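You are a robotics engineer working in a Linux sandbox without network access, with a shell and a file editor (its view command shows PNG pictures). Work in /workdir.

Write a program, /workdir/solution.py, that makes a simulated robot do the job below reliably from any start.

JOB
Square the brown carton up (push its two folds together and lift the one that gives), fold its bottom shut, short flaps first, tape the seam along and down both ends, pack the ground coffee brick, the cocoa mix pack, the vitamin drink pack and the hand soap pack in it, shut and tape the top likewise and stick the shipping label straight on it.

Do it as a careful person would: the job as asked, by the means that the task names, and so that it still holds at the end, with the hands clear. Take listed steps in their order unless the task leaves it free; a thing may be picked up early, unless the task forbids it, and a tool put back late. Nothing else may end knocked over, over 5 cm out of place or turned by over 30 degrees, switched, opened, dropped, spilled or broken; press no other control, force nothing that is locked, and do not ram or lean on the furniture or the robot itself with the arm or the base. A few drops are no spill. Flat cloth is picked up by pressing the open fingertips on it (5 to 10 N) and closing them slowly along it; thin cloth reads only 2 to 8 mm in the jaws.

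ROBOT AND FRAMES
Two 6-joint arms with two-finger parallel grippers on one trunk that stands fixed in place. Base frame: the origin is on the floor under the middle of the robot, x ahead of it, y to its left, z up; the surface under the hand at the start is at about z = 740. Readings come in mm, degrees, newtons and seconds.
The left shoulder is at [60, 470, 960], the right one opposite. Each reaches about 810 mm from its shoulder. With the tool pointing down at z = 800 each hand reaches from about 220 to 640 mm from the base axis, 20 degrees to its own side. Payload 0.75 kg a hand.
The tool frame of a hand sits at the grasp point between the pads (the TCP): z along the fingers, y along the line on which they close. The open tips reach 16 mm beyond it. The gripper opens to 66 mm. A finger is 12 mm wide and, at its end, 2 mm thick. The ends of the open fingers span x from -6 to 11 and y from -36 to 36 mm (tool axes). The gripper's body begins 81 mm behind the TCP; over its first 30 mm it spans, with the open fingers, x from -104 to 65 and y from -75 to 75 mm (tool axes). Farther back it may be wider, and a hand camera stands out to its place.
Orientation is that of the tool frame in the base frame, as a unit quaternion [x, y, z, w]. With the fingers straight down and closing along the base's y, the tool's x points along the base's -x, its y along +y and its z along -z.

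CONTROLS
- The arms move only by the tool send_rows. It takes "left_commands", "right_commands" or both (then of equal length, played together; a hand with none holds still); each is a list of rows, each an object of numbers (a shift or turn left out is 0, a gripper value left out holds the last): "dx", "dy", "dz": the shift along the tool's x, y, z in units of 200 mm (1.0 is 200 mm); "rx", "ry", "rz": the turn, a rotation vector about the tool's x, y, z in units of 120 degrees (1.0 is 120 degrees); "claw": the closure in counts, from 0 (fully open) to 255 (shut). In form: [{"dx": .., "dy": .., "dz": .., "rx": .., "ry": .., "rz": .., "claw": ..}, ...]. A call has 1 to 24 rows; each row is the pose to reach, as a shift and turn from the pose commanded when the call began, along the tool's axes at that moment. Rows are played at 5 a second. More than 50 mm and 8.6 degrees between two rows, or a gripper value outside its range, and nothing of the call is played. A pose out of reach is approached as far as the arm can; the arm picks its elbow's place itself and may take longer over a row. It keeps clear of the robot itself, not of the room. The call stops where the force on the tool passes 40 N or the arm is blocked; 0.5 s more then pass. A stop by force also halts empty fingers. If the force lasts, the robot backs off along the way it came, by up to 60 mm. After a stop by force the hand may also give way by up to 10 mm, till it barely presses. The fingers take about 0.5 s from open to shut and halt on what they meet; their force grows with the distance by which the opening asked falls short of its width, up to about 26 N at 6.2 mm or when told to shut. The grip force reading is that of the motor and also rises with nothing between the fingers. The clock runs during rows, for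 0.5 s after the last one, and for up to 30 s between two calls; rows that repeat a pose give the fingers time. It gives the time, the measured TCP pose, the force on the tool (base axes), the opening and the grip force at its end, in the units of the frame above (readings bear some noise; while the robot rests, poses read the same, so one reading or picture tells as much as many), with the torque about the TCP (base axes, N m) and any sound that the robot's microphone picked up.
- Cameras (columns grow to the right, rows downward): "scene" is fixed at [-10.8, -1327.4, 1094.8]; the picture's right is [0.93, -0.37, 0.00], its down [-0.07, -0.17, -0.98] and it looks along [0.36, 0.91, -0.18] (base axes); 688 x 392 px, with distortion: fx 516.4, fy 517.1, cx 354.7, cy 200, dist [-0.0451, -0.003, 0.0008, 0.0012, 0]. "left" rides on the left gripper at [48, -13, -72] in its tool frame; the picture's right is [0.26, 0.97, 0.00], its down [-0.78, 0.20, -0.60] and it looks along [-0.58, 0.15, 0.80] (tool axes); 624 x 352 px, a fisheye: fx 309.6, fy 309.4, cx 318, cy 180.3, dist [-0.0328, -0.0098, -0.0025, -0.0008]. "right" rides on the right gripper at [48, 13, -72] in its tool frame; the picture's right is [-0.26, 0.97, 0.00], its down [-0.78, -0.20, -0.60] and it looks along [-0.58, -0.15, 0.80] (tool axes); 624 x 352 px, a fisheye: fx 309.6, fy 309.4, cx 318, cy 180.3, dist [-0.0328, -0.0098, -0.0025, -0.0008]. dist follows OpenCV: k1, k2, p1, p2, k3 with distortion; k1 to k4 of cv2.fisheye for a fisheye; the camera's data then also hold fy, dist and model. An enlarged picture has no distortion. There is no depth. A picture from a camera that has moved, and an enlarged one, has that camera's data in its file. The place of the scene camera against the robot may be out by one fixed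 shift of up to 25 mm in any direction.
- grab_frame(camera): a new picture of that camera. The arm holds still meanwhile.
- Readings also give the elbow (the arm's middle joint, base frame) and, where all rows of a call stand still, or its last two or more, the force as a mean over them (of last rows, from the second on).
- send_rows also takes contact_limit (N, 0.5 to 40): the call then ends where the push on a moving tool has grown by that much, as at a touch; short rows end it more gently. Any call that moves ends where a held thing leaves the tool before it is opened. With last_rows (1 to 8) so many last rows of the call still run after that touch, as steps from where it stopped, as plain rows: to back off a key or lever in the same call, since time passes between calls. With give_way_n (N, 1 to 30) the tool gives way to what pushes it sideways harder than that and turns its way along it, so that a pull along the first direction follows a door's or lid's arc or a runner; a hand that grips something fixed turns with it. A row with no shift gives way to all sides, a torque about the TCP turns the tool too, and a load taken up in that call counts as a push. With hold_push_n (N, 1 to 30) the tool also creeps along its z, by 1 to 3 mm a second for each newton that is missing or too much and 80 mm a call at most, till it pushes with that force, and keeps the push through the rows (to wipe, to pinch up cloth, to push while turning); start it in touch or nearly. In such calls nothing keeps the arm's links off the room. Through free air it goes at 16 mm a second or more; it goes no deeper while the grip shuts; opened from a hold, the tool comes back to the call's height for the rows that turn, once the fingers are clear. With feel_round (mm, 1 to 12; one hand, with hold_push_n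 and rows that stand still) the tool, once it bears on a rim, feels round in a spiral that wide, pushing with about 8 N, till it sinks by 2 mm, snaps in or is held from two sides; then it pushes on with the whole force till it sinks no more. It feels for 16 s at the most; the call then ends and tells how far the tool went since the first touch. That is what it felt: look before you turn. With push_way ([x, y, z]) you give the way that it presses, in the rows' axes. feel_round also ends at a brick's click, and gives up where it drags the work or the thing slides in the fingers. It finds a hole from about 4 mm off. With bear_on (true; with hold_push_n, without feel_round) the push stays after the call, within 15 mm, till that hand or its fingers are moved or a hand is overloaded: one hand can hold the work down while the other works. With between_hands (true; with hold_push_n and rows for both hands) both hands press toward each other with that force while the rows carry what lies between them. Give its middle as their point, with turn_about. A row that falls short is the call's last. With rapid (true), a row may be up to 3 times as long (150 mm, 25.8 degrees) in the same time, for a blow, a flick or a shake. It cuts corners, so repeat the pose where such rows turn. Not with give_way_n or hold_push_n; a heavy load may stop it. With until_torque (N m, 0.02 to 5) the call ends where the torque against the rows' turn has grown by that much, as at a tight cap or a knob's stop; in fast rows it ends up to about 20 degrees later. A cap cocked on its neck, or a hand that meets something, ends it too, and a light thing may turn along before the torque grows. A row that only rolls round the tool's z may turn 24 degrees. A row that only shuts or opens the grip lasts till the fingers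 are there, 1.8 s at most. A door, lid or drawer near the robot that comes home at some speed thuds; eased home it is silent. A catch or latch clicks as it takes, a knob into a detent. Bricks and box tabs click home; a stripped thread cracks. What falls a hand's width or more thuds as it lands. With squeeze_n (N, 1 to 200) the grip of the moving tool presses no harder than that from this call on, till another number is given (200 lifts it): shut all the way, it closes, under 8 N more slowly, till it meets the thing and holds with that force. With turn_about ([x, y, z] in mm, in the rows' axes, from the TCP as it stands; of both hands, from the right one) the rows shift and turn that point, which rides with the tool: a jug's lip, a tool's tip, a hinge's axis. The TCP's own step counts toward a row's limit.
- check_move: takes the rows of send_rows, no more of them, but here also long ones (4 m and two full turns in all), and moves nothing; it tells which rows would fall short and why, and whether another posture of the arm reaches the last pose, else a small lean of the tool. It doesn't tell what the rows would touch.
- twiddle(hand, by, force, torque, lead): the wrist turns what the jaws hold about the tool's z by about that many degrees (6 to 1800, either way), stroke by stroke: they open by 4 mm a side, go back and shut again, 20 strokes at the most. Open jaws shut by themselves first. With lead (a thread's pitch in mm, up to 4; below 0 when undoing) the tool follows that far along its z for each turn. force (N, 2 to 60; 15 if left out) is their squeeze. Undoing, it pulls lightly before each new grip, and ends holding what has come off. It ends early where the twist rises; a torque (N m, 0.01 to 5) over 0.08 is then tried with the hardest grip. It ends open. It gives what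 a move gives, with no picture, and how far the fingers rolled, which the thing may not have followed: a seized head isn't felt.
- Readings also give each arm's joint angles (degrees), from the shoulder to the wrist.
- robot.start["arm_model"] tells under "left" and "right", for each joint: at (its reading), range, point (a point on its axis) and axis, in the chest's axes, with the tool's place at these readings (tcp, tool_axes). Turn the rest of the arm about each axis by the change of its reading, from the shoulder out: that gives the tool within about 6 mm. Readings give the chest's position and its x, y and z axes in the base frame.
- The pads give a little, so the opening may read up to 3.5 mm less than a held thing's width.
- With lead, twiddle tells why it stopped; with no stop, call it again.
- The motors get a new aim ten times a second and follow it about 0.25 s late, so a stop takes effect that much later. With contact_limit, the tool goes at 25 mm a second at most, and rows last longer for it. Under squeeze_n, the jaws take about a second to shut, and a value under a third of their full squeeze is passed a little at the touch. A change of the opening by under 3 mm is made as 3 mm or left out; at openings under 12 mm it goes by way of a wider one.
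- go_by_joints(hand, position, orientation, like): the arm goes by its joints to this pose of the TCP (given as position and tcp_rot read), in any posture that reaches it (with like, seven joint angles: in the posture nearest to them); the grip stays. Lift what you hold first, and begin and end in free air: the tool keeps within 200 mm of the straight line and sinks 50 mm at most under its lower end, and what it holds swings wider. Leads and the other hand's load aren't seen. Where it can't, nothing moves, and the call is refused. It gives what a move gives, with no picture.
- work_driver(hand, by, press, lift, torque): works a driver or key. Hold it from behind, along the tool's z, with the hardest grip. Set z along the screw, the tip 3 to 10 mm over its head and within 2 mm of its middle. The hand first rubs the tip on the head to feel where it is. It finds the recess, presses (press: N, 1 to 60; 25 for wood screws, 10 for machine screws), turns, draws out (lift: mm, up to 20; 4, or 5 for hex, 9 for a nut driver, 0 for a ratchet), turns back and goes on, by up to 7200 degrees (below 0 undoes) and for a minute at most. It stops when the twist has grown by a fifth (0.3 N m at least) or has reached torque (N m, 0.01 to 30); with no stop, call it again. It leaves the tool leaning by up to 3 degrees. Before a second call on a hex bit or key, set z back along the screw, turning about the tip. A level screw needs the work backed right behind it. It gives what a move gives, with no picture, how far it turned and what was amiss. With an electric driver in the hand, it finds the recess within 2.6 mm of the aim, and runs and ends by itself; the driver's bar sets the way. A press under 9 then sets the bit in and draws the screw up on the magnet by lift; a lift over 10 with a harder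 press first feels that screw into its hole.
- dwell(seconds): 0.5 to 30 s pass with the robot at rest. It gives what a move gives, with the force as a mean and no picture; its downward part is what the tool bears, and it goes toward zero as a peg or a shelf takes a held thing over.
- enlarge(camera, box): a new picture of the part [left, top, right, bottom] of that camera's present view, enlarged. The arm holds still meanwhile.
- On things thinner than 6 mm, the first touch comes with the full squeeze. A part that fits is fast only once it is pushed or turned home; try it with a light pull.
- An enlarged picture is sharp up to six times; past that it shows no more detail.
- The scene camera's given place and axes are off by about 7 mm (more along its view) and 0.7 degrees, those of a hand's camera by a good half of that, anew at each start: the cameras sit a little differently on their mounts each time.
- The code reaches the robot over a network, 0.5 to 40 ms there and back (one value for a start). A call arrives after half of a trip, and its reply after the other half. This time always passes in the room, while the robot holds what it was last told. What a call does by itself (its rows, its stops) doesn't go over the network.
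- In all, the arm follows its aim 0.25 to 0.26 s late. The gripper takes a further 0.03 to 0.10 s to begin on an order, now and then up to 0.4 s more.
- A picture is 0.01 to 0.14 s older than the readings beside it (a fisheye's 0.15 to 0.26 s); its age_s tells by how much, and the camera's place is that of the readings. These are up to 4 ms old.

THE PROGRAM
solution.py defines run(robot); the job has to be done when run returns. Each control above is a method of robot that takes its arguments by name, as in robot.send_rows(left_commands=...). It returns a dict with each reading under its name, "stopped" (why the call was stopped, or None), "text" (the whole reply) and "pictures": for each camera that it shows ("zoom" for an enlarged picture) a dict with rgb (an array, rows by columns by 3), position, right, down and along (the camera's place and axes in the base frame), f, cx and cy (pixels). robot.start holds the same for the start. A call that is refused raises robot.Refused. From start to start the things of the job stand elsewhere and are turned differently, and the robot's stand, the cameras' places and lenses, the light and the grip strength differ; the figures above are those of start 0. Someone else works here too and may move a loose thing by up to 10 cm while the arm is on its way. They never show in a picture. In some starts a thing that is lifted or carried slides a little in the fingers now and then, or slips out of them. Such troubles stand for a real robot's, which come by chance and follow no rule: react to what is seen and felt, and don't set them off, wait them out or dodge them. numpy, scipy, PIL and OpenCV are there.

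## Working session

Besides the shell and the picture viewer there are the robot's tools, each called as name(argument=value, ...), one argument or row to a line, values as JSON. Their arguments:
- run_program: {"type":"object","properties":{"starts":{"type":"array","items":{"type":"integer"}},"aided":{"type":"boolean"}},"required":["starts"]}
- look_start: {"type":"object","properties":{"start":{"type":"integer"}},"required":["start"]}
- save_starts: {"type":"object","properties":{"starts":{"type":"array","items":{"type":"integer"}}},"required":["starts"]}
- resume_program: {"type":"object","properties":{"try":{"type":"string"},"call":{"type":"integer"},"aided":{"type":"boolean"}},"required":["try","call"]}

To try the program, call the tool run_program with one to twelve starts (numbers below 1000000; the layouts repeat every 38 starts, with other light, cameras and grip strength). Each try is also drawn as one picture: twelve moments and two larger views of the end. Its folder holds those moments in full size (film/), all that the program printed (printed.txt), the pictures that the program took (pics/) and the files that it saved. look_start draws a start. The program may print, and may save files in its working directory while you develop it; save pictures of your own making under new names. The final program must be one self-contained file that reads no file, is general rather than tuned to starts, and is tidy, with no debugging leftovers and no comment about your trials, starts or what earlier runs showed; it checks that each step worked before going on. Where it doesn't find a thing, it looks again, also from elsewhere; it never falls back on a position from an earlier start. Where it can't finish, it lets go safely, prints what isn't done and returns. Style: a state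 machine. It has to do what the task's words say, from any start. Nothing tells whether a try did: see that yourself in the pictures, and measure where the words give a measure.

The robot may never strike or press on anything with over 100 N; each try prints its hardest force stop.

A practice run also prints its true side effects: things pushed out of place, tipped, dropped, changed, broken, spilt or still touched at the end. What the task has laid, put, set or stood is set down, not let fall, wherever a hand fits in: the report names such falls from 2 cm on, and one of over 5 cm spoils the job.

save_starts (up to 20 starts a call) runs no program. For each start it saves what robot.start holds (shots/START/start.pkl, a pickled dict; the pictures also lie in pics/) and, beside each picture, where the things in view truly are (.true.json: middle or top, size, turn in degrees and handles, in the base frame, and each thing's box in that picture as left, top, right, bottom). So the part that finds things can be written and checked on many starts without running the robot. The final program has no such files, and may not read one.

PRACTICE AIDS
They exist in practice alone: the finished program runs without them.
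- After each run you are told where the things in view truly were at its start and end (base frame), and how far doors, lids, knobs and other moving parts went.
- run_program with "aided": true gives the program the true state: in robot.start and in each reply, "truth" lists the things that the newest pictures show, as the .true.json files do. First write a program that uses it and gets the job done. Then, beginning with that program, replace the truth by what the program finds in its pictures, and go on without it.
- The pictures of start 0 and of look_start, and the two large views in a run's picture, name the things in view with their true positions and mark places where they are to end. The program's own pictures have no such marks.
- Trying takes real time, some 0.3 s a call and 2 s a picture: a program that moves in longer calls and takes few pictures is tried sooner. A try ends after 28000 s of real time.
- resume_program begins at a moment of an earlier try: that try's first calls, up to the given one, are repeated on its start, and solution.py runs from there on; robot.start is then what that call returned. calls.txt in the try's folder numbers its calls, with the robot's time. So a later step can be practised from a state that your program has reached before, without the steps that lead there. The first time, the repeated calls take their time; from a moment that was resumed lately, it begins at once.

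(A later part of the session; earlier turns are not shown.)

```bash
cd /workdir && cat src/d_sight.py
```

```text
# ---------------------------------------------------------------------------------------------
# Measuring in pictures
# ---------------------------------------------------------------------------------------------

def above(value, limit, softness):
    return np.clip(0.5 + (value - limit) / softness, 0, 1)


def chroma(rgb):
    logs = np.log(rgb + 4)
    return logs[..., 0] - logs[..., 1], logs[..., 1] - logs[..., 2]


def card_chroma(views, carton=None):
    """The carton's colour as one camera shows it: the densest bright tan in its pictures, or on the flat carton."""
    rgb = np.concatenate([view.rgb.reshape(-1, 3) for view in views])
    if carton:
        points = at(carton.frame(), list(itertools.product(range(-100, 251, 5), range(-115, 116, 5), [10])))
        rgb = np.concatenate([sample(view.rgb, view.project(points[view.sees(points)])) for view in views])
    rgb = rgb[(rgb[:, 0] > 110) & (rgb[:, 0] < 248)]
    counts, a_bins, b_bins = np.histogram2d(*chroma(rgb), (40, 36), ((0.13, 0.33), (0.26, 0.44)), weights=rgb[:, 1] ** 2)
    i, j = np.unravel_index(cv2.GaussianBlur(counts, (0, 0), 1.5).argmax(), counts.shape)
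    return (a_bins[i] + 0.0025, b_bins[j] + 0.0025) if counts.any() else views[0].arm.card


def tint_map(rgb, card, tint):
    """How much each pixel has the named colour, 0 to 1. Colours are told relative to the carton's."""
    a, b = chroma(rgb)
    burnt = rgb.min(2) > 235
    a, b, light = np.where(burnt, -0.21, a - card[0]), np.where(burnt, -0.31, b - card[1]), rgb.max(2)
    redness = a - 0.75 * b
    border = 0.2 * b + 0.17 - 0.22 * above(rgb[..., 0], 243, 10)    # of yellow and orange; glare cuts the red off
    tests = {
        "card": lambda: (above(0.06, redness, 0.04), above(b, -0.11, 0.05), above(0.2, b, 0.1), above(a, -0.26, 0.1)),
        "wood": lambda: (above(redness, 0.06, 0.04), above(0.32, redness, 0.1), above(0.22, b, 0.1), above(b, -0.3, 0.1)),
        "yellow": lambda: (above(-0.15, redness, 0.06), above(b, 0.1, 0.1), above(border, a, 0.05), above(a, -0.28, 0.08)),
        "orange": lambda: (above(b, 0.11, 0.06), above(a, border, 0.05), above(b + 0.22, a, 0.1)),
        "tape": lambda: (above(b, 0.11, 0.06), above(a, 0.2 * b - 0.05, 0.05), above(b + 0.15, a, 0.1)),
        "purple": lambda: (above(-0.5, b, 0.15), above(redness, 0.33, 0.1)),
        "green": lambda: (above(-0.36, a, 0.15), above(b, -0.3, 0.1)),
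        "red": lambda: (above(redness, 0.5, 0.2), above(0.25, b, 0.1), above(b, -0.5, 0.1)),
        "white": lambda: (above(-0.19, b, 0.06), above(-0.12, a, 0.06), above(a, -0.36, 0.06), above(light, 160, 40)),
    }[tint]()
    result = np.prod(tests + (above(light, 30, 20),), axis=0).astype(np.float32)
    return result if tint in ("card", "wood", "red") else without_lettering(result)


def without_lettering(shares):
    """Fills each patch of a tint up to its convex hull."""
    mask = cv2.morphologyEx((shares > 0.5).astype(np.uint8), cv2.MORPH_OPEN, np.ones((3, 3)))
    mask = cv2.morphologyEx(mask, cv2.MORPH_CLOSE, cv2.getStructuringElement(cv2.MORPH_ELLIPSE, (9, 9)))
    filled = np.zeros_like(shares)
    for patch in cv2.findContours(mask, cv2.RETR_EXTERNAL, cv2.CHAIN_APPROX_SIMPLE)[0]:
        cv2.fillConvexPoly(filled, cv2.convexHull(patch), 1)
    return np.maximum(shares, cv2.erode(filled, np.ones((3, 3))))


def sample(image, pixels):
    """The image's values at the pixels (columns, rows); zero outside of it."""
    shape, count = pixels.shape[:-1], pixels.size // 2
    grid = np.zeros((-(-max(count, 1) // 1000) * 1000, 2), np.float32)
    grid[:count] = np.clip(pixels.reshape(-1, 2), -9, 9999)
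    values = cv2.remap(image, grid.reshape(-1, 1000, 2), None, cv2.INTER_LINEAR)
    return values.reshape(-1, *image.shape[2:])[:count].reshape(shape + image.shape[2:])


class View:
    """A picture of a hand's camera, with where the arms stood for it."""

    def __init__(self, picture, rig, side):
        self.arm, self.q = rig[side], rig[side].q.copy()
        self.rgb = cv2.GaussianBlur(picture["rgb"].astype(np.float32), (0, 0), 0.7)
        self.focus, self.middle = vec(picture["f"], picture["fy"]), vec(picture["cx"], picture["cy"])
        self.distortion = np.r_[picture["dist"][::-1], 1]
        self.jitter = np.zeros(6)
        self.tints = {}
        self.free = self.free_pixels(rig)

    def camera(self, errors=None, jitter=None):
        jitter = self.jitter if jitter is None else jitter
        errors = self.arm.errors if errors is None else errors
        return camera_pose(self.arm.side, self.q, errors) @ pose(jitter[:3], turn_matrix(jitter[3:]))

    def eye(self):
        return self.camera()[:3, 3]

    def project(self, points, camera=None):
        camera = self.camera() if camera is None else camera
        local = (points - camera[:3, 3]) @ camera[:3, :3]
        radius = np.hypot(local[..., 0], local[..., 1]) + 1e-9
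        angle = np.minimum(np.arctan2(radius, local[..., 2]), 1.4)
        return self.middle + self.focus * local[..., :2] * (angle * np.polyval(self.distortion, angle**2) / radius)[..., None]

    def rays(self, pixels):
        flat = (pixels - self.middle) / self.focus
        radius = np.linalg.norm(flat, axis=-1) + 1e-9
        angle = np.minimum(radius, 1.2)
        for _ in range(8):
            angle = np.minimum(radius / np.polyval(self.distortion, angle**2), 1.4)
        local = np.concatenate([flat * (np.sin(angle) / radius)[..., None], np.cos(angle)[..., None]], -1)
        return local @ self.camera()[:3, :3].T

    def free_pixels(self, rig):
        """1 where the picture shows neither the robot nor the lens's rim."""
        height, width = self.rgb.shape[:2]
        grid = np.stack(np.meshgrid(np.arange(2, width, 4), np.arange(2, height, 4)), -1).astype(float)
        opening = max(self.arm.width, 0)
        screens = finger_boxes(self.arm.tool(), opening, 2) + rig[other(self.arm.side)].own_boxes()
        covered = hidden(self.eye(), self.eye() + 500 * self.rays(grid).reshape(-1, 3), screens).reshape(grid.shape[:2])
        covered |= np.linalg.norm(grid - self.middle, axis=-1) > 303
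        covered = cv2.dilate(covered.astype(np.uint8), np.ones((3, 3)))
        return cv2.resize(1 - covered, (width, height), interpolation=cv2.INTER_NEAREST).astype(np.float32)

    def tint(self, name):
        if name not in self.tints:
            self.tints[name] = tint_map(self.rgb, self.arm.card, name)
        return self.tints[name]

    def contrast(self):
        """How sharply the picture changes at each pixel, 0 to 1."""
        if "contrast" not in self.tints:
            logs = np.log(self.rgb + 25)
            slope = np.sqrt((cv2.Sobel(logs, -1, 1, 0) ** 2 + cv2.Sobel(logs, -1, 0, 1) ** 2).mean(2))
            self.tints["contrast"] = cv2.GaussianBlur(np.minimum(slope, 1), (0, 0), 0.8)
        return self.tints["contrast"]

    def sees(self, points, screens=()):
        return (sample(self.free, self.project(points)) > 0.99) & ~hidden(self.eye(), points, screens)


def contour(piece, eye, spacing):
    """Points on a part's outline as the eye sees it, with the outline's direction, in the part's frame."""
    half, local = piece.half, at(inv(piece.place), eye)
    if piece.kind == "disc":
        angles = np.linspace(0, 2 * np.pi, max(12, int(2 * np.pi * half[0] / spacing)), endpoint=False)
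        ring = np.column_stack([np.cos(angles), np.sin(angles), 0 * angles])
        return ring * half[0] + Z * half[2] * np.sign(local[2]), np.cross(Z, ring)
    points, ways, thin = [], [], int(np.argmin(half))
    for k in range(3):
        i, j = (k + 1) % 3, (k + 2) % 3
        count = max(1, round(2 * half[k] / spacing))
        for si, sj in ((1, 1), (1, -1), (-1, 1), (-1, -1)):
            if piece.kind == "solid":
                shown = (si * local[i] > half[i]) != (sj * local[j] > half[j])
            else:
                shown = k != thin and (si if thin == i else sj) * local[thin] > 0
            if shown:
                edge = np.zeros((count, 3))
                edge[:, i], edge[:, j] = si * half[i], sj * half[j]
                edge[:, k] = ((np.arange(count) + 0.5) / count * 2 - 1) * half[k]
                points.append(edge)
                ways.append(np.tile(np.eye(3)[k], (count, 1)))
    return (np.concatenate(points), np.concatenate(ways)) if points else (np.zeros((0, 3)), np.zeros((0, 3)))


class Outline:
    """The visible outline of one thing in one view, as points that are tied to its parts."""

    def __init__(self, view, thing, screens, spacing=9):
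        self.view, self.thing = view, thing
        camera, parts = view.camera(), thing.parts(thing.values)
        eye = camera[:3, 3]
        found = [(i, *contour(p, eye, max(3, spacing * norm(p.place[:3, 3] - eye) / 310)))
                 for i, p in enumerate(parts) if p.kind]
        self.owner = np.concatenate([np.full(len(points), i) for i, points, _ in found])
        self.local = np.concatenate([points for _, points, _ in found])
        places = np.array([p.place for p in parts])[self.owner]
        points = self.points(parts)
        ways = np.einsum("nij,nj->ni", places[:, :3, :3], np.concatenate([ways for _, _, ways in found]))
        outward = np.cross(ways, points - eye)
        outward /= np.linalg.norm(outward, axis=1, keepdims=True) + 1e-9
        outward *= np.where(((points - places[:, :3, 3]) * outward).sum(1) < 0, -1, 1)[:, None]
        own = [(p.place, p.half) for p in parts if p.kind != "disc"]
        keep = view.sees(points + 0.7 * outward, own + list(screens)) & (np.linalg.norm(points - eye, axis=1) < 650)
        self.owner, self.local, self.outward = self.owner[keep], self.local[keep], outward[keep]
        points, ways = points[keep], ways[keep]
        tinted = [(p.place, p.half) for p in parts if p.kind]
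        self.outer = ~hidden(eye, eye + 9 * (points + 5 * self.outward - eye), tinted)
        self.pixels = view.project(points, camera)
        along = view.project(points + ways, camera) - self.pixels
        along /= np.linalg.norm(along, axis=1, keepdims=True) + 1e-9
        self.normals = np.column_stack([-along[:, 1], along[:, 0]])
        flip = ((view.project(points + self.outward, camera) - self.pixels) * self.normals).sum(1) < 0
        self.normals[flip] *= -1

    def points(self, parts):
        places = np.array([p.place for p in parts])[self.owner]
        return np.einsum("nij,nj->ni", places[:, :3, :3], self.local) + places[:, :3, 3]

    def edges(self, radius, plain):
        """For each point, how far outward the picture's edge lies (pixels), and whether one was found.

        An edge is a change of colour where the thing's tint ends; plain is the weight of other changes.
        """
        step = 0.5 if radius < 8 else 1.0
        side = round(3 / step)
        offsets = step * np.arange(-round(radius / step) - side, round(radius / step) + side + 1)
        grid = self.pixels[:, None] + offsets[:, None] * self.normals[:, None]
        along = (self.normals[:, ::-1] * (1, -1))[:, None]
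        colours = sum(sample(self.view.rgb, grid + k * along) for k in (-1.5, 0, 1.5)) / 3
        tints = np.cumsum(sample(self.view.tint(self.thing.tint), grid), 1)
        free = sample(self.view.free, grid) > 0.99
        count = len(offsets) - 2 * side

        def moved(array, by):
            return array[:, side + by:side + by + count]

        near = max(1, round(0.5 / step))
        change = np.linalg.norm(moved(colours, near) - moved(colours, -near), axis=2) / (2 * near * step)
        change /= moved(colours, 0).mean(2) + 30
        ending = (moved(tints, -1) - moved(tints, -side) - moved(tints, side - 1) + moved(tints, 0)) / (side - 1)
        window = 1 - 0.5 * (offsets[side:-side] / radius) ** 2
        score = np.sqrt(change) * (plain + np.maximum(ending, 0)) * window * (moved(free, -side) & moved(free, side))
        rows, best = np.arange(len(score)), score.argmax(1)
        found = (score[rows, best] > 0.05) & (change[rows, best] > 0.025) & (best > 0) & (best < count - 1)
        for _ in range(2):
            best = np.clip(best, 1, count - 2)
            best = best - 1 + np.column_stack([change[rows, best + k] for k in (-1, 0, 1)]).argmax(1)
        best = np.clip(best, 1, count - 2)
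        a, b, c = (change[rows, best + k] for k in (-1, 0, 1))
        return offsets[side + best] + step * np.clip(0.5 * (a - c) / np.minimum(a - 2 * b + c, -1e-9), -1, 1), found


ERROR_DOUBT = np.r_[[2.5] * 6, [15] * 3, [3.5] * 3, [0.45] * 3]
JITTER_DOUBT = vec(0.4, 0.4, 0.4, 0.08, 0.08, 0.08)


def fit(views, things, radii, screens=(), calibrate=False, plain=0.0):
    """Moves the things, and with calibrate the arms' errors too, till their outlines lie on the pictures' edges.

    Returns, for each thing, how many points of its silhouette lie on an edge and how many are in view.
    """
    arms = list(dict.fromkeys(view.arm for view in views)) if calibrate else []
    blocks = [(thing, "values", thing.values.copy(), thing.doubt()) for thing in things]
    blocks += [(arm, "errors", np.zeros(15), ERROR_DOUBT) for arm in arms]
    blocks += [(view, "jitter", np.zeros(6), JITTER_DOUBT) for view in views]
    ends = np.cumsum([len(block[2]) for block in blocks])
    columns = {block[0]: np.arange(end - len(block[2]), end) for block, end in zip(blocks, ends)}
    expected, doubt = (np.concatenate([block[i] for block in blocks]) for i in (2, 3))
    support = {}
    for radius in radii:
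        now = np.concatenate([getattr(owner, name) for owner, name, _, _ in blocks])
        variants = {thing: [thing.parts(thing.values + 0.02 * e) for e in np.vstack([0 * thing.values, np.eye(len(thing.values))])]
                    for thing in things}
        slopes, misses, support = [], [], {thing: np.zeros(2, int) for thing in things}
        for view in views:
            camera = view.camera()
            cameras = [(columns[view][i], view.camera(jitter=view.jitter + 0.02 * e)) for i, e in enumerate(np.eye(6))]
            if calibrate:
                cameras += [(columns[view.arm][i], view.camera(view.arm.errors + 0.02 * e)) for i, e in enumerate(np.eye(15))]
            for thing in things:
                others = [(p.place, p.half) for o in things if o is not thing for p in variants[o][0]]
                outline = Outline(view, thing, others + list(screens))
                if len(outline.pixels) < 4:
                    continue
                offsets, found = outline.edges(radius, plain)
                support[thing] += (outline.outer & found & (np.abs(offsets) < 1.5)).sum(), outline.outer.sum()
                points = outline.points(variants[thing][0])
                moves = [(column, view.project(points, moved)) for column, moved in cameras]
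                moves += [(column, view.project(outline.points(parts), camera))
                          for column, parts in zip(columns[thing], variants[thing][1:])]
                slope = np.zeros((len(points), len(now)))
                for column, pixels in moves:
                    slope[:, column] = ((pixels - outline.pixels) * outline.normals).sum(1) / 0.02
                slopes.append(slope[found] * doubt)
                misses.append(offsets[found])
        if not slopes:
            break
        A, b, noise = np.concatenate(slopes), np.concatenate(misses), max(0.7, radius / 4)
        back = (expected - now) / np.maximum(doubt, 1e-9)
        change, weights = np.zeros(len(now)), np.ones(len(b))
        for widen in (3, 2, 1, 1, 1):
            weights = 1 / (1 + ((b - A @ change) / (noise * widen)) ** 2) / (2 * noise) ** 2
            change = np.linalg.solve(A.T @ (A * weights[:, None]) + np.eye(len(now)), A.T @ (weights * b) + back)
        for owner, name, _, _ in blocks:
            setattr(owner, name, (now + change * doubt)[columns[owner]])
    return support


Area = namedtuple("Area", "x y step")
WHOLE_TABLE = Area(np.arange(120, 860, 4.0), np.arange(-900, 760, 4.0), 4.0)


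def area_round(place, radius, step=3.0):
    return Area(*(np.arange(middle - radius, middle + radius, step) for middle in place[:2]), step)


def cells_of(area, height):
    return np.stack(np.meshgrid(area.x, area.y, [height], indexing="ij"), -1)[:, :, 0]


def top_view(views, tint, height, area, screens=()):
    """A map of the level plane at this height: how much each cell has the tint, and by how many views it is seen."""
    points = cells_of(area, height).reshape(-1, 3)
    total, count = np.zeros((2, len(points)))
    for view in views:
        near = np.flatnonzero(np.linalg.norm(points - view.eye(), axis=1) < 2.6 * (view.eye()[2] - height))
        near = near[view.sees(points[near], screens)]
        total[near] += sample(view.tint(tint), view.project(points[near]))
        count[near] += 1
    return (total / np.maximum(count, 1)).reshape(len(area.x), -1), count.reshape(len(area.x), -1)


def find(thing, views, area, taken=()):
    """Puts the thing where its footprint best matches the views from above. Returns the match, up to 1.

    Its middle is not looked for in the boxes that are taken.
    """
    shares, count = top_view(views, thing.tint, thing.top, area)
    shares *= np.minimum(count, 2) / min(2, len(views))
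    allowed = np.all([distances(cells_of(area, TABLE + 10), *b) > 0 for b in taken], 0)
    parts = sorted(thing.parts(np.r_[0, 0, 0, thing.values[3:]]), key=lambda p: p.place[2, 3] + p.half[2])
    corners = skin([(p.place, p.half) for p in parts if p.kind], 500)
    middle = np.r_[(corners.min(0) + corners.max(0))[:2] / 2, 0]
    cells = int(np.linalg.norm((corners - middle)[:, :2], axis=1).max() / area.step) + 6
    grid = cells_of(Area(*[np.arange(-cells, cells + 1) * area.step] * 2, area.step), 0)
    best = -1
    for yaw in range(0, thing.period, 5):
        inside = np.zeros(grid.shape[:2], np.uint8)
        for p in parts:
            local = (grid @ rot(Z, yaw) + middle + p.place[2, 3] * Z - p.place[:3, 3]) @ p.place[:3, :3]
            disc = np.hypot(local[..., 0], local[..., 1]) < p.half[0]
            inside[disc if p.kind == "disc" else (np.abs(local) < p.half + 1).all(-1)] = bool(p.kind)
        ring = cv2.dilate(inside, np.ones((9, 9))) - inside
        match = cv2.filter2D(shares, -1, inside / inside.sum() - 0.8 * ring / ring.sum(), borderType=cv2.BORDER_CONSTANT)
        match = np.where(allowed, match, -1)
        if match.max() > best:
            best = match.max()
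            i, j = np.unravel_index(match.argmax(), match.shape)
            thing.values = np.r_[vec(area.x[i], area.y[j]) - (rot(Z, yaw) @ middle)[:2], yaw, thing.values[3:]]
    return best


def search(thing, views):
    """The thing's values with the place, anywhere near its last one, at which its silhouette best covers its tint."""
    shifts = range(-140, 141, 20)
    spots = thing.values[:3] + np.array(list(itertools.product(shifts, shifts, range(-48, 49, 12))))
    corners = at(inv(thing.frame()), thing.landmarks())
    points, cover = np.array([at(flat_pose(*spot), corners) for spot in spots]), np.zeros(len(spots))
    for view in views:
        gains = ((2 * view.tint(thing.tint) - 1) * view.free)[::4, ::4]
        for i, pixels in enumerate((view.project(points) / 4).round().astype(np.int32)):
            cover[i] += (gains * cv2.fillConvexPoly(np.zeros(gains.shape, np.uint8), cv2.convexHull(pixels), 1)).sum()
    return np.r_[spots[cover.argmax()], thing.values[3:]]


def flap_scores(carton, flap, angles, views):
    """For each angle of a flap: how well its free edges show, unless the card's colour speaks against that angle."""
    half, boxes = carton.hinges()[flap][1] / 2 - 3, carton.boxes()
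    rim = [(x, 0, Carton.FLAP) for x in np.arange(-half, half, 3)]
    rim += [(x, 0, z) for x in (-half, half) for z in range(30, Carton.FLAP, 5)]
    face = list(itertools.product(np.linspace(8 - half, half - 8, 9), [0], range(8, Carton.FLAP, 12)))
    frames, own = np.array([carton.flap(flap, angle) for angle in angles]), 3 * (flap - Carton.FAR) + 1
    screens, edges, cover = boxes[::3] + (boxes[7::3] if flap < Carton.LEFT_FLAP else []), 1, 0
    rims, faces = (np.array([at(M, points) for M in frames]) for points in (rim, face))
    for view in views:
        shown = view.sees(rims.reshape(-1, 3), screens).reshape(len(angles), -1)
        edges *= ((sample(view.contrast(), view.project(rims)) * shown).sum(1) + 4.5) / (shown.sum(1) + 15)
        eye, points = view.eye(), faces.reshape(-1, 3)
        backed = hidden(eye, eye + 3 * (points - eye), boxes[:own] + boxes[own + 1:])
        gains = (sample(view.tint("card"), view.project(points)) - np.where(backed, 1, 0.5)) * view.sees(points, screens)
        cover += gains.reshape(len(angles), -1).mean(1) * np.abs(frames[:, :3, 1] @ unit(eye - faces.mean((0, 1))))
    return edges * (cover > cover.max() - 0.25)


def scanned_flaps(carton, views):
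    """The standing carton's values, with each upper flap at another angle if it shows clearly better there."""
    twin = carton.changed(carton.values)
    for flap in (Carton.LEFT_FLAP, Carton.RIGHT_FLAP, Carton.FAR, Carton.NEAR):
        angles = np.arange(-46, 92 if flap < Carton.LEFT_FLAP else 62, 2)
        scores = flap_scores(twin, flap, angles, views)
        present = scores[np.abs(angles - twin.values[flap]) < 8].max(initial=0)
        if scores.max() > 1.3 * present and (scores.max() > 0.45 ** len(views) or present == 0):
            twin.values[flap] = angles[scores.argmax()]
    return twin.values


def hub_shows(gun, view):
    """Whether the lying gun's red hub shows on the side of the handle where it should."""
    rim = at(gun.parts(gun.values)[0].place, [(along, 28, 0) for along in (-12, 0, 12)])
    return sample(view.tint("red"), view.project(rim)).max() > 0.6


def handle_marks(view):
    """How far aside of the camera the outer edge of the held gun's red handle shows, and how far ahead its end."""
    place, red = view.arm.tool() @ inv(GUN_GRIP), view.tint("red") * (view.rgb[..., 0] - view.rgb[..., 1])
    eye, (x, y, _) = at(inv(place), view.eye()), GUN_GRIP[:3, 3]

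    def last_red(first, direction):
        points = first + np.outer(np.arange(0, 45, 0.25), direction)
        profile = sample(red, view.project(at(place, points)))
        return (points[profile > max(20, 0.4 * profile.max())] @ direction).max(initial=first @ direction)

    edge = np.median([last_red(vec(x + step, y - 22, 8), Y) for step in (-9, -6, -3)])
    return max(edge - eye[1], 10), last_red(vec(x - 5, edge - 16, 8), X) - eye[0]


def tape_shows(view, points, across):
    """Whether both halves of the tape show at each of these points of its track: in another colour than the card, or glossy."""
    gains = []
    for side in (-1, 1):
        logs = np.log(4 + sample(view.rgb, view.project(points[:, None] + side * np.outer((9, 15, 38, 44, 50), across))))
        change = logs[:, :2] - np.median(logs[:, 2:], 1, keepdims=True)
        shade = np.minimum(change.mean(2, keepdims=True), 0)
        gains.append(np.linalg.norm(change - shade, axis=2).max(1))
    print("   gains", np.round(np.min(gains, 0) * 100).astype(int)) #DEV
    return np.min(gains, 0) > 0.09


def slit_darkness(carton, views):
    """How much darker a flat carton is where the slits between its upper flaps should be, than beside them."""
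    along = Carton.WIDTH - Carton.LENGTH / 2 + np.arange(-12, 12.1, 1.0)
    across = np.r_[-118:-58:4, 60:120:4]
    points = at(carton.frame(), np.stack(np.meshgrid(along, across, [10], indexing="ij"), -1).reshape(-1, 3))
    dips = [0]
    for view in views:
        seen = view.sees(points).reshape(len(along), -1).all(0)
        if seen.sum() > 5:
            profile = sample(view.rgb, view.project(points)).mean(1).reshape(len(along), -1)[:, seen].mean(1)
            dips.append(1 - profile.min() / np.median(profile))
    return np.mean(dips)


def table_limits(views):
    """The table's near and left edges, and boxes for the leaflet that stands at its back."""
    area = WHOLE_TABLE
    wood, count = top_view(views, "wood", TABLE, area)

    def edge(profile, places, low, high, otherwise):
        steps = np.convolve(profile, np.r_[[0.2] * 5, [-0.2] * 5], "same") * ((places > low) & (places < high))
        return places[steps.argmax()] if steps.max() > 0.25 else otherwise

    middle, beside = np.abs(area.y + 100) < 350, np.abs(area.x - 480) < 180
    near = edge(np.percentile(wood[:, middle], 60, axis=1), area.x, 150, 340, 200)
    left = edge(-np.percentile(wood[beside], 60, axis=0), area.y, 180, 700, 450)
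    last = np.array([area.x[(column > 0.2) & (area.x < 830)].max(initial=0) for column in wood.T])
    blocked = (last > 520) & (last < 800) & (area.y > -700) & (area.y < left - 50) & (count[area.x < 830][-1] > 0)
    leaflet = [box(pose((last[band][blocked[band]].min(), area.y[band].mean(), TABLE), rot(Y, 25)), (0, 150), span(100), (0, 330))
               for band in np.array_split(np.arange(len(last)), len(last) // 20) if blocked[band].sum() > 4]
    return near, left, leaflet
```

```bash
cd /workdir && cat src/e_ways.py src/f_job.py
```

```text
# ---------------------------------------------------------------------------------------------
# The poses of the hands for each piece of work
# ---------------------------------------------------------------------------------------------

END = vec(0, 0, 16)         # the end of the shut fingers, in the tool's frame
EDGE = vec(8.5, 0, 16)      # its edge on the camera's side


def toward_shoulder(side, point):
    return unit((SHOULDER[side] - point) * (1, 1, 0))


def reachable(side, M):
    """M, or, if the arm would be stretched there, a pose that is nearer to the shoulder."""
    return shift(M, max(0, reach(side, M) - 585) * 1.1 * toward_shoulder(side, M[:3, 3]))


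def pack_grip(pack, flip, lean, offset):
    """A hand's pose on a pack, in the pack's frame. With a lean above zero the housing hangs low."""
    return pose(R=rot(Z, flip)) @ pose((offset, 0, pack.size[2] - 3), leant(-X, lean, X))


def top_press(side, point, lean, azimuth=0):
    """The shut fingers press on a level face, leant toward their shoulder with the camera's side down."""
    home = rot(Z, azimuth) @ toward_shoulder(side, point)
    return placed(point, leant(home, lean, home), EDGE)


def drag_ways(side, points):
    return [[top_press(side, point, lean, azimuth) for point in points]
            for lean, azimuth in ((16, 0), (32, 0), (25, 40), (25, -40))]


def turning_points(first, last):
    """Where the hands press to turn the flat carton, in its frame: the left near its rim, the right beside it."""
    across = rot(Z, -first.values[2] - wrap(last.values[2] - first.values[2]) / 2) @ Y
    left = vec(Carton.WIDTH / 2, 0, 8) + across / (np.abs(across[:2]) / (150, 98)).max()
    return {LEFT: left, RIGHT: left - 190 * across}


def fixed_fold_stop(carton, wall, gap=0):
    """The left fingers at the fold that stays on the table; they lean, and at last draw, out of the rising wall's way."""
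    lean, height, away = (np.interp(wall, (45, 62, 83, 90, 100), values) for values in
                          ((20, 27, 36, 37, 40), (3, 3, 3, 6, 25), (0, 0, 0, 14, 40)))
    return carton.frame() @ placed(vec(-Carton.LENGTH / 2 - gap - away, 0, height), leant(-X, lean, X), EDGE)


def rising_fold_push(carton, wall, gap=0):
    """The right fingers in the fold that gives; toward the end they lean over it."""
    s, c = sincos(wall)
    point = vec(Carton.LENGTH / 2 + Carton.WIDTH * c + gap, 0,
                Carton.BOARD + Carton.WIDTH * s - np.interp(wall, (2, 25), (2.3, 3)))
    return carton.frame() @ placed(point, leant(X, np.interp(wall, (35, 62, 75, 90), (19, 3, -12, -22)), -X), EDGE)


def flap_pinch(carton, flap, angle, jaws, point, R):
    """A hand's pose on a flap at an angle, with the jaws set for a flap at another; point and R are in the flap's frame."""
    return pose(at(carton.flap(flap, angle), point), carton.flap(flap, jaws)[:3, :3] @ R)


def quarter_turn_way(carton, standing, lean, rise):
    """The right hand comes to the lying tube's upper bottom flap, lifts it by rise and stands it up.

    The tube's long side stays level, so that its weight does not twist it in the jaws.
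    """
    straight, bent = (flap_pinch(carton, Carton.LEFT_FLAP, angle, -20, 54 * Z, leant(-X, lean, -X)) for angle in (0, -20))
    end = standing.flap(Carton.RIGHT_FLAP, 1) @ inv(carton.flap(Carton.LEFT_FLAP, -20)) @ bent
    grip, corners = inv(standing.frame()) @ end, at(inv(end), skin(standing.boxes(), 500))
    lying = bent @ inv(grip)
    spin, tip = wrap(standing.values[2] - yaw_of(lying)), math.degrees(math.atan2(lying[2, 1], lying[2, 2]))
    way = [shift(backed(straight, 48), 8 * Z), backed(straight, 30), straight, bent]
    for t in np.linspace(0, 1, 11):
        M = pose(bent[:3, 3] + t * (end - bent)[:3, 3], rot(Z, yaw_of(lying) + t * spin) @ rot(X, (1 - t) * tip) @ grip[:3, :3])
        way.append(shift(M, (TABLE + rise - at(M, corners)[:, 2].min()) * Z))
    return way + [end]


def long_flap_pinch(carton, side, angle=None):
    """The hand pinches its long flap. It leans outward, to leave room for the other hand."""
    flap = Carton.LONG_FLAP[side]
    angle = carton.values[flap] if angle is None else angle
    return flap_pinch(carton, flap, angle, min(angle, -14), 58 * Z, leant(X, 20, X) if side == LEFT else leant(X, 5, -X))


def short_flap_pinch(carton, flap, angle):
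    left = X if flap == Carton.FAR else -X
    return flap_pinch(carton, flap, angle, max(angle, 8), 18 * left + 67 * Z, leant(-left, 16, -left))


def short_flap_press(carton, flap, angle, lean, opening):
    """The outer finger's pad lies on a short flap."""
    left = X if flap == Carton.FAR else -X
    fingertip = END + opening / 2 * Y * (-1 if flap == Carton.FAR else 1)
    place = at(carton.flap(flap, angle), 16 * left + 52 * Z)
    return placed(place, carton.flap(flap, lean)[:3, :3] @ leant(-left, 16, -left), fingertip)


def short_flaps_hold(carton):
    """The open left hand comes down on both short flaps: a fingertip on the far one, a finger's back on the near."""
    R = rot(X, -15) @ leant(-X, 30, -Y)
    fingertip = END + 34 * Y * np.sign(R[0, 1])
    return [carton.mouth() @ placed(vec(a, 36, z), R, fingertip) for a, z in ((58, 85), (58, 45), (54, 15), (47, -2))]


def long_flap_push(carton, side, angle):
    """The shut fingers push a long flap from outside."""
    R, along = (rot(Y, -15) @ leant(Y, 40, -Y), 45) if side == LEFT else (leant(-Y, 45, Y), 35)
    return placed(at(carton.flap(Carton.LONG_FLAP[side], angle), (along, -5, 58)), carton.mouth()[:3, :3] @ R, END)


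def seam_span(carton, height):
    """The open left hand has a fingertip on each long flap."""
    return carton.mouth() @ placed(vec(-62, 0, height), rot(Z, -20) @ leant(-X, 38, -X), END)


def side_hold(carton, height):
    """The left hand presses on its long flap, out of the tape gun's way."""
    return carton.mouth() @ placed(vec(20, 52, height), leant(Y, 40, -Y), END)


GUN_GRIP = pose((-182, 34, -10), leant(-X, 30, X))
TAIL, HANGING = vec(-262, 34, 0), 305   # where the gun is taken to turn it over, and how far that is lifted
HANDLE_DEPTH = 68    # how far the top of the held gun's handle lies below the hand's camera
ROLLER = 13     # how high the roller's middle is over the carton's mouth while it rolls on the flaps
TAPE_WAY = ((135, 32, 80), (145, 5, 85), (145, -48, 85), (120, 35, 82), (0, 13, 77), (-130, 13, 66), (-125, -50, 36))


def gun_at(carton, along, height, tilt):
    """The gun's pose with its roller on the seam's line and its handle raised by tilt from the near side."""
    return carton.mouth() @ pose((along, 0, height), rot(Y, tilt) @ rot(X, 90))


def tail_grip(place, facing, raised, lean, lift=0):
    """The hand's pose on the tail of a gun that is raised from its place about its head, and pivots in the jaws.

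    The hand leans toward the tail's side. With facing 1 its camera is on the head's side, with -1 on the other.
    """
    heading, head = unit(place[:3, 0] * (1, 1, 0)), np.r_[at(place, (5, 34, 0))[:2], TABLE]
    point = head + rot(np.cross(Z, heading), raised) @ (at(place, TAIL) - head)
    return reachable(RIGHT, pose(point + lift * Z, leant(-heading, lean, facing * heading)))


def hanging_way(place, facing, lean, last_lean):
    """The hand comes to a lying gun's tail, and lifts it till the gun hangs from it."""
    M = tail_grip(place, facing, 0, lean, 1)
    return [backed(M, 50), M, tail_grip(place, facing, 0, last_lean, HANGING)]


def laying_way(place, facing):
    """The hand tips the hanging gun forward, sets its head on the table and lowers its tail."""
    stages = [(0, -20, HANGING), (0, 45, HANGING), (76, 45, 40)] + [(raised, 30 + raised / 5, 3) for raised in range(75, -1, -15)]
    return [tail_grip(place, facing, *stage) for stage in stages]


def half_turn_way(carton, side):
    """An open hand's fingertips come to a long wall, roll the carton over close above the table, and leave.

    Only the pads hold by friction, so the fingers stay nearly level.
    """
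    outward, above, below = SIGN[side] * Y, 67, 112

    def clamp(roll, lift, gap=0):
        s, c = sincos(roll)
        height = 114 * s + max(below * c, -above * c) + lift
        tip = outward * (Carton.WIDTH / 2 + Carton.BOARD + gap + 1.5 * abs(c))
        axis = pose(height * Z, rot(Y, roll + (0 if side == LEFT else 20)))
        return carton.frame() @ axis @ placed(tip, leant(outward, 90 - 10 * c, Z), TIP)

    return [clamp(0, 30, 30), clamp(0, 0, 6), clamp(0, 0)] + [clamp(roll, 30) for roll in range(0, 181, 20)] + \
        [clamp(180, 2), clamp(180, 5, 15), clamp(180, 50, 45)]


def packing_way(carton, pack, grip):
    """The left hand's poses that bring a pack in over the left flap, and to its quarter of the floor.

    The hand leans toward the carton's middle, where there is room for it, and the pack with it.
    """
    end, row = pack.quarter
    turn = rot(Z, 0 if grip[0, 0] * end > 0 else 180)

    def hand(aside, height, roll):
        edge = vec(0, -row * pack.size[1] / 2, 0)
        place = vec(end * 50, aside, Carton.FLOOR + height) + edge
        return carton.frame() @ pose(place, rot(X, row * roll)) @ pose(-edge, turn) @ grip

    return [hand(20 + row * 15, 185, 6), hand(row * 18, 95, 12), hand(row * 36, 30, 18), hand(row * 38, 7, 18)]


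def label_grip(twist):
    """The left hand's pose on the label's end, in the label's frame. It comes from aside by twist."""
    return placed(vec(-40, 0, 0), rot(Z, twist) @ aim(X, -Y), TIP)


def label_way(place, stages):
    """The label's frames while the fingertips on its end go through stages (along, height, pitch) over a place."""
    return [place @ pose((along, 0, height), rot(Y, pitch)) @ pose(40 * X) for along, height, pitch in stages]


def peeling_way(feeder, grip):
    """The jaws come nearly level over the label's free end, and draw it off upward."""
    stages = (-85, 14, 15), (-67, 6, 15), (-40, 0, 15), (-43, 14, 20), (-55, 50, 24), (-65, 115, 24)
    return [M @ grip for M in label_way(feeder.label_place(), stages)]


def sticking_way(carton, grip):
    """The label's hanging end touches first, and the rest of it is laid down toward the hand."""
    stages = (-18, 90, 24), (-20, 58, 24), (-30, 38, 24), (-39, 20, 24), (-45, 5, 24)
    return [M @ grip for M in label_way(carton.label_place(), stages)]


def label_press(place, along, across):
    return top_press(RIGHT, at(place, (along, across, 0)), 14, 25)


# ---------------------------------------------------------------------------------------------
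# What the robot knows of its workplace, and how it looks about
# ---------------------------------------------------------------------------------------------

# Joint angles (left, right) from which the hands' cameras look over the table, with well varied wrists.
SURVEY = (((14, 10, 110, 46, 37, 152), (49, 36, 64, 8, 73, 136)),
          ((52, 35, 67, -8, 71, 103), (-11, 9, 111, 36, 55, 132)),
          ((43, 41, 59, 29, 96, -8), (-38, 27, 99, 50, 107, 11)),
          ((2, -16, 147, 71, 57, -27), (42, 7, 109, 37, 50, 17)),
          ((74, 34, 81, -67, 93, -102), (47, 19, 104, -58, 92, -82)),
          ((65, 17, 97, -53, 23, -106), (37, -33, 160, -86, 37, -17)),
          ((17, 37, 65, 64, 102, 57), (36, 30, 73, 37, 82, 0)),
          ((15, 5, 85, 0, 85, 15), (-8, 0, 85, 0, 80, -8)))
FITS = 0.45     # the share of a silhouette that has to lie on edges
REST = vec(12, 0, 88, 0, 88, 12)
PLATFORM = 182, 835     # the front and top of what the arms are mounted on
FURNITURE = [box(np.eye(4), (-400, 1500), (-1500, 1500), (TABLE - 200, TABLE)),
             box(np.eye(4), (-400, PLATFORM[0]), (-700, 700), (775, PLATFORM[1]))]


class Lost(Trouble):
    """A thing was looked for in vain."""


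class Workplace:
    """The things on the table, and the means to get about between them and to measure them."""

    def __init__(self, robot):
        self.rig = Rig(robot)
        self.carton, self.gun, self.feeder = Carton(), Gun(), Feeder()
        self.packs = [Pack("ground coffee brick", "yellow", (100, 52, 40), (1, -1)),
                      Pack("cocoa mix pack", "purple", (95, 52, 36), (-1, 1)),
                      Pack("vitamin drink pack", "orange", (85, 45, 30), (1, 1)),
                      Pack("hand soap pack", "green", (70, 45, 30), (-1, -1))]
        self.near_edge = self.left_edge = None
        self.leaflet, self.seen = [], set()

    def things(self):
        return [self.carton, self.gun, self.feeder] + [pack for pack in self.packs if not pack.packed()]

    def obstacles(self, *ignored):
        ignored += tuple(arm.held.thing for arm in self.rig.arms.values() if arm.held)
        return FURNITURE + self.leaflet + [b for thing in self.things() if thing in self.seen and thing not in ignored
                                           for b in thing.boxes()]

    def approach(self, side, ways, opening=None, step=36):
        """Travels to the beginning of the handiest of some ways, and returns that way."""
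        hand, options = skin(hand_boxes(np.eye(4), SHUT), 40), []
        for way in ways:
            if found := self.rig[side].posture_for(way):
                room = min(clearance(at(M, hand), FURNITURE[1:], 15) for M in way)
                options.append((found[0] + 10 * (15 - room), found[1], way))
        trouble = Trouble(f"the {side} arm cannot reach {ways[0][-1][:3, 3].round() if ways else 'its work'}")
        for _, q, way in sorted(options, key=lambda option: option[0])[:4]:
            try:
                self.rig.travel(side, q, self.obstacles(), opening, step)
                return way
            except Stopped:
                raise
            except Trouble as failure:
                trouble = failure
        raise trouble

    def rest(self, *sides):
        for side in sides:
            if np.abs(self.rig[side].goal_q - REST).max() > 1:
                self.rig.travel(side, REST, self.obstacles())

    def gaze(self, side, points, offsets):
        """Brings a hand's camera to one of the offsets from some points, with as many of them in view as can be."""
        arm, mount = self.rig[side], nominal_mount(side)
        body, obstacles = skin(arm.body(OPEN), 40), self.obstacles() + self.rig[other(side)].boxes()
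        fingers, options = finger_boxes(inv(mount), OPEN, 4), []
        for offset, roll, tilt in itertools.product(offsets, range(0, 360, 30), (-14, -4)):
            camera = pose(points.mean(0) + offset, aim(-offset, rot(Z, roll) @ X) @ rot(X, tilt))
            local, M = at(inv(camera), points), camera @ inv(mount)
            shown = (np.abs(np.arctan2(local[:, :2], local[:, 2:])) < (0.9, 0.55)).all(1) & ~hidden(0 * Z, local, fingers)
            if reach(side, M) < 575 and clearance(at(M, body), obstacles, 30) > 25 and arm.posture_for([M]):
                options.append((shown.mean(), M))
        most = max((share for share, _ in options), default=0)
        self.approach(side, [[M] for share, M in options if share > most - 0.1], OPEN)

    def look(self, *sides):
        self.rig.call("dwell", seconds=0.5)
        return [View(self.rig.picture(side), self.rig, side) for side in sides]

    def measure(self, thing, views, radii=(12, 7, 4, 3), **options):
        """Fits a thing to the views. Returns the share of its silhouette that lies on their edges."""
        screens = [b for o in self.things() if o.name != thing.name and o in self.seen for b in o.boxes()]
        on_edges, in_view = fit(views, [thing], radii, screens, **options).get(thing, (0, 0))
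        self.support = on_edges, in_view #DEV
        return on_edges / max(in_view, 25)

    def measure_carton(self, carton, views):
        """Fits the carton to the views, and once more if a flap turns out to stand at quite another angle."""
        share = self.measure(carton, views, (30, 20, 12, 7, 4, 3), plain=0.15)
        if not carton.lies() and not carton.shut():
            values = scanned_flaps(carton, views)
            if (values != carton.values).any():
                carton.values = values
                share = self.measure(carton, views, plain=0.15)
        return share

    def locate(self, thing, side):
        """Looks for a thing that lies on the table: where it was last seen, then from higher up and round about."""
        middle = thing.middle()
        height, radius = (300, 340) if thing is self.carton else (220, 260)
        for aside, more in ((0 * X, 0), (0 * X, 110), (110 * Y, 60), (-110 * Y, 60), (-110 * X, 60), (110 * X, 60)):
            home = toward_shoulder(side, middle + aside)
            self.gaze(side, thing.landmarks() + aside, [(height + more) * unit(Z + slant * home) for slant in (0.15, 0.5, 0.9)])
            views = self.look(side)
            for overturned in (False, True) if thing is self.gun else (False,):
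                twin = thing.changed(thing.values)
                twin.overturned = overturned
                match = find(twin, views, area_round(middle + aside, radius), self.backdrop())
                if abs(wrap(twin.values[2] - thing.values[2])) > 90 and thing.period == 180:
                    twin = twin.reversed()
                if match > 0.4 and self.measure(twin, views) > FITS and (thing is not self.gun or hub_shows(twin, views[0])):
                    thing.values, thing.overturned, thing.sure = twin.values, overturned, True
                    self.seen.add(thing)
                    return
        raise Lost(f"the {thing.name} is not to be seen")

    def inspect(self, *guesses):
        """Measures the opened carton's place and folds from two sides. Guesses are other shapes that it may have."""
        carton, results = self.carton, []
        home = toward_shoulder(RIGHT, carton.mouth()[:3, 3])
        for distance, slants, enough in ((390, (0.7, 0.5), 0.5), (450, (0.3, 0.5, 1), 0.42)):
            views = []
            for asides in ((20, 35), (-20, -35)):
                self.gaze(RIGHT, carton.landmarks(), [distance * unit(Z + slant * rot(Z, aside) @ home)
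                                                      for aside in asides for slant in slants])
                views += self.look(RIGHT)
            for moved in (False, True):
                for shape in (carton, *guesses):
                    twin = shape.changed(search(shape, views) if moved else shape.values)
                    share = self.measure_carton(twin, views)
                    results.append((share - 0.05 * (shape is not carton), twin))
                share, twin = max(results, key=lambda result: result[0])
                if share > (enough if moved else 0.6):
                    carton.values, carton.stance = twin.values, twin.stance
                    self.share = share #DEV
                    return
        raise Trouble("the carton is not to be seen as it should be")

    def tape_gaps(self):
        """The stretches of the tape's track on which the right camera finds a gap, also from other sides."""
        carton, gaps = self.carton, []
        far, near = ([(end, 0, z) for z in (-10, -27, -43)] for end in (114, -114))
        stretches = {"far end": (far, ((80, 120), [-190], (40, 90, 140)), ((60, 110), [-120], (170, 220))),
                     "near end": (near, ((-90, -140), [-170], (90, 140, 190)), ((-80, -130), (-40, 40), (200, 250))),
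                     "seam": ([(along, 0, 2) for along in range(-99, 100, 18)], ((-60, 0), (-100, -160), [300]),
                              ((-30, 20, 70), [-220], (140, 180)), ((-150, 120), (0, -60), [260]))}
        for name, (track, *viewpoints) in stretches.items():
            mouth, shown = carton.mouth(), np.zeros(len(track), bool)
            face = np.concatenate([at(mouth, np.add(track, (0, aside, 0))) for aside in (-55, 0, 55)])
            for offsets in viewpoints:
                self.gaze(RIGHT, face, [mouth[:3, :3] @ offset for offset in itertools.product(*offsets)])
                views, twin = self.look(RIGHT), carton.changed(carton.values)
                self.measure(twin, views, plain=0.15)
                shown |= tape_shows(views[0], at(twin.mouth(), track), mouth[:3, 1])
                if shown.all():
                    break
            else:
                gaps.append(name)
        return gaps

    def look_inside(self):
        """Notes which packs show on the open carton's floor."""
        carton = self.carton
        floor = at(carton.frame(), list(itertools.product(range(-100, 101, 5), range(-65, 66, 5), [40])))
        self.gaze(RIGHT, floor[::13], [vec(x, y, 320) for x in (0, -30) for y in (0, -30)])
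        view = self.look(RIGHT)[0]
        pixels = view.project(floor[view.sees(floor, carton.boxes())])
        print("   inside", np.round([25 * sample(view.tint(pack.tint), pixels).sum() / pack.size[0] / pack.size[1] for pack in self.packs], 1)) #DEV
        for pack in (pack for pack in self.packs if not pack.sure):
            inside = 25 * sample(view.tint(pack.tint), pixels).sum() > 0.2 * pack.size[0] * pack.size[1]
            pack.floor = TABLE + Carton.FLOOR * inside

    def backdrop(self):
        return self.leaflet + [box(pose((740, 0, TABLE)), (0, 500), span(2000), span(100))]

    def learn_colours(self, views, carton=None):
        for arm in self.rig.arms.values():
            arm.card = card_chroma([view for view in views if view.arm is arm], carton)
        for view in views:
            view.tints.clear()

    def survey(self):
        """Finds everything, and learns the errors of the arms and cameras from how the views agree."""
        rig, carton, views = self.rig, self.carton, []
        for postures in SURVEY:
            rig.swing({side: [vec(*q)] for side, q in zip(SIDES, postures)})
            views += self.look(*SIDES)
        self.learn_colours(views)
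        if find(carton, views, WHOLE_TABLE) < 0.3:
            raise Trouble("the carton is not to be seen")
        fit(views, [carton], (40, 30, 20, 12, 7, 4), calibrate=True)
        self.learn_colours(views, carton)
        carton.values = max((carton, carton.reversed()), key=lambda twin: slit_darkness(twin, views)).values
        self.near_edge, self.left_edge, self.leaflet = table_limits(views)
        self.seen, taken = {carton}, self.backdrop()
        for thing in self.things()[1:]:
            if find(thing, views, WHOLE_TABLE, taken) > 0.25:
                self.seen.add(thing)
                taken += grown(thing.boxes(), 15)
        self.feeder.values[2] = wrap(self.feeder.values[2], 180)
        fit(views, [thing for thing in self.things() if thing in self.seen - {self.gun}], (12, 8, 5, 3, 3), calibrate=True)
        for thing in self.things():
            side = RIGHT if thing is self.gun else LEFT
            thing.sure = thing in self.seen
            if not thing.sure:
                thing.values[:2] = SHOULDER[side][:2] + (400, -200 if side == LEFT else -100)
            if not thing.sure or thing is self.gun:
                self.locate(thing, side)
```

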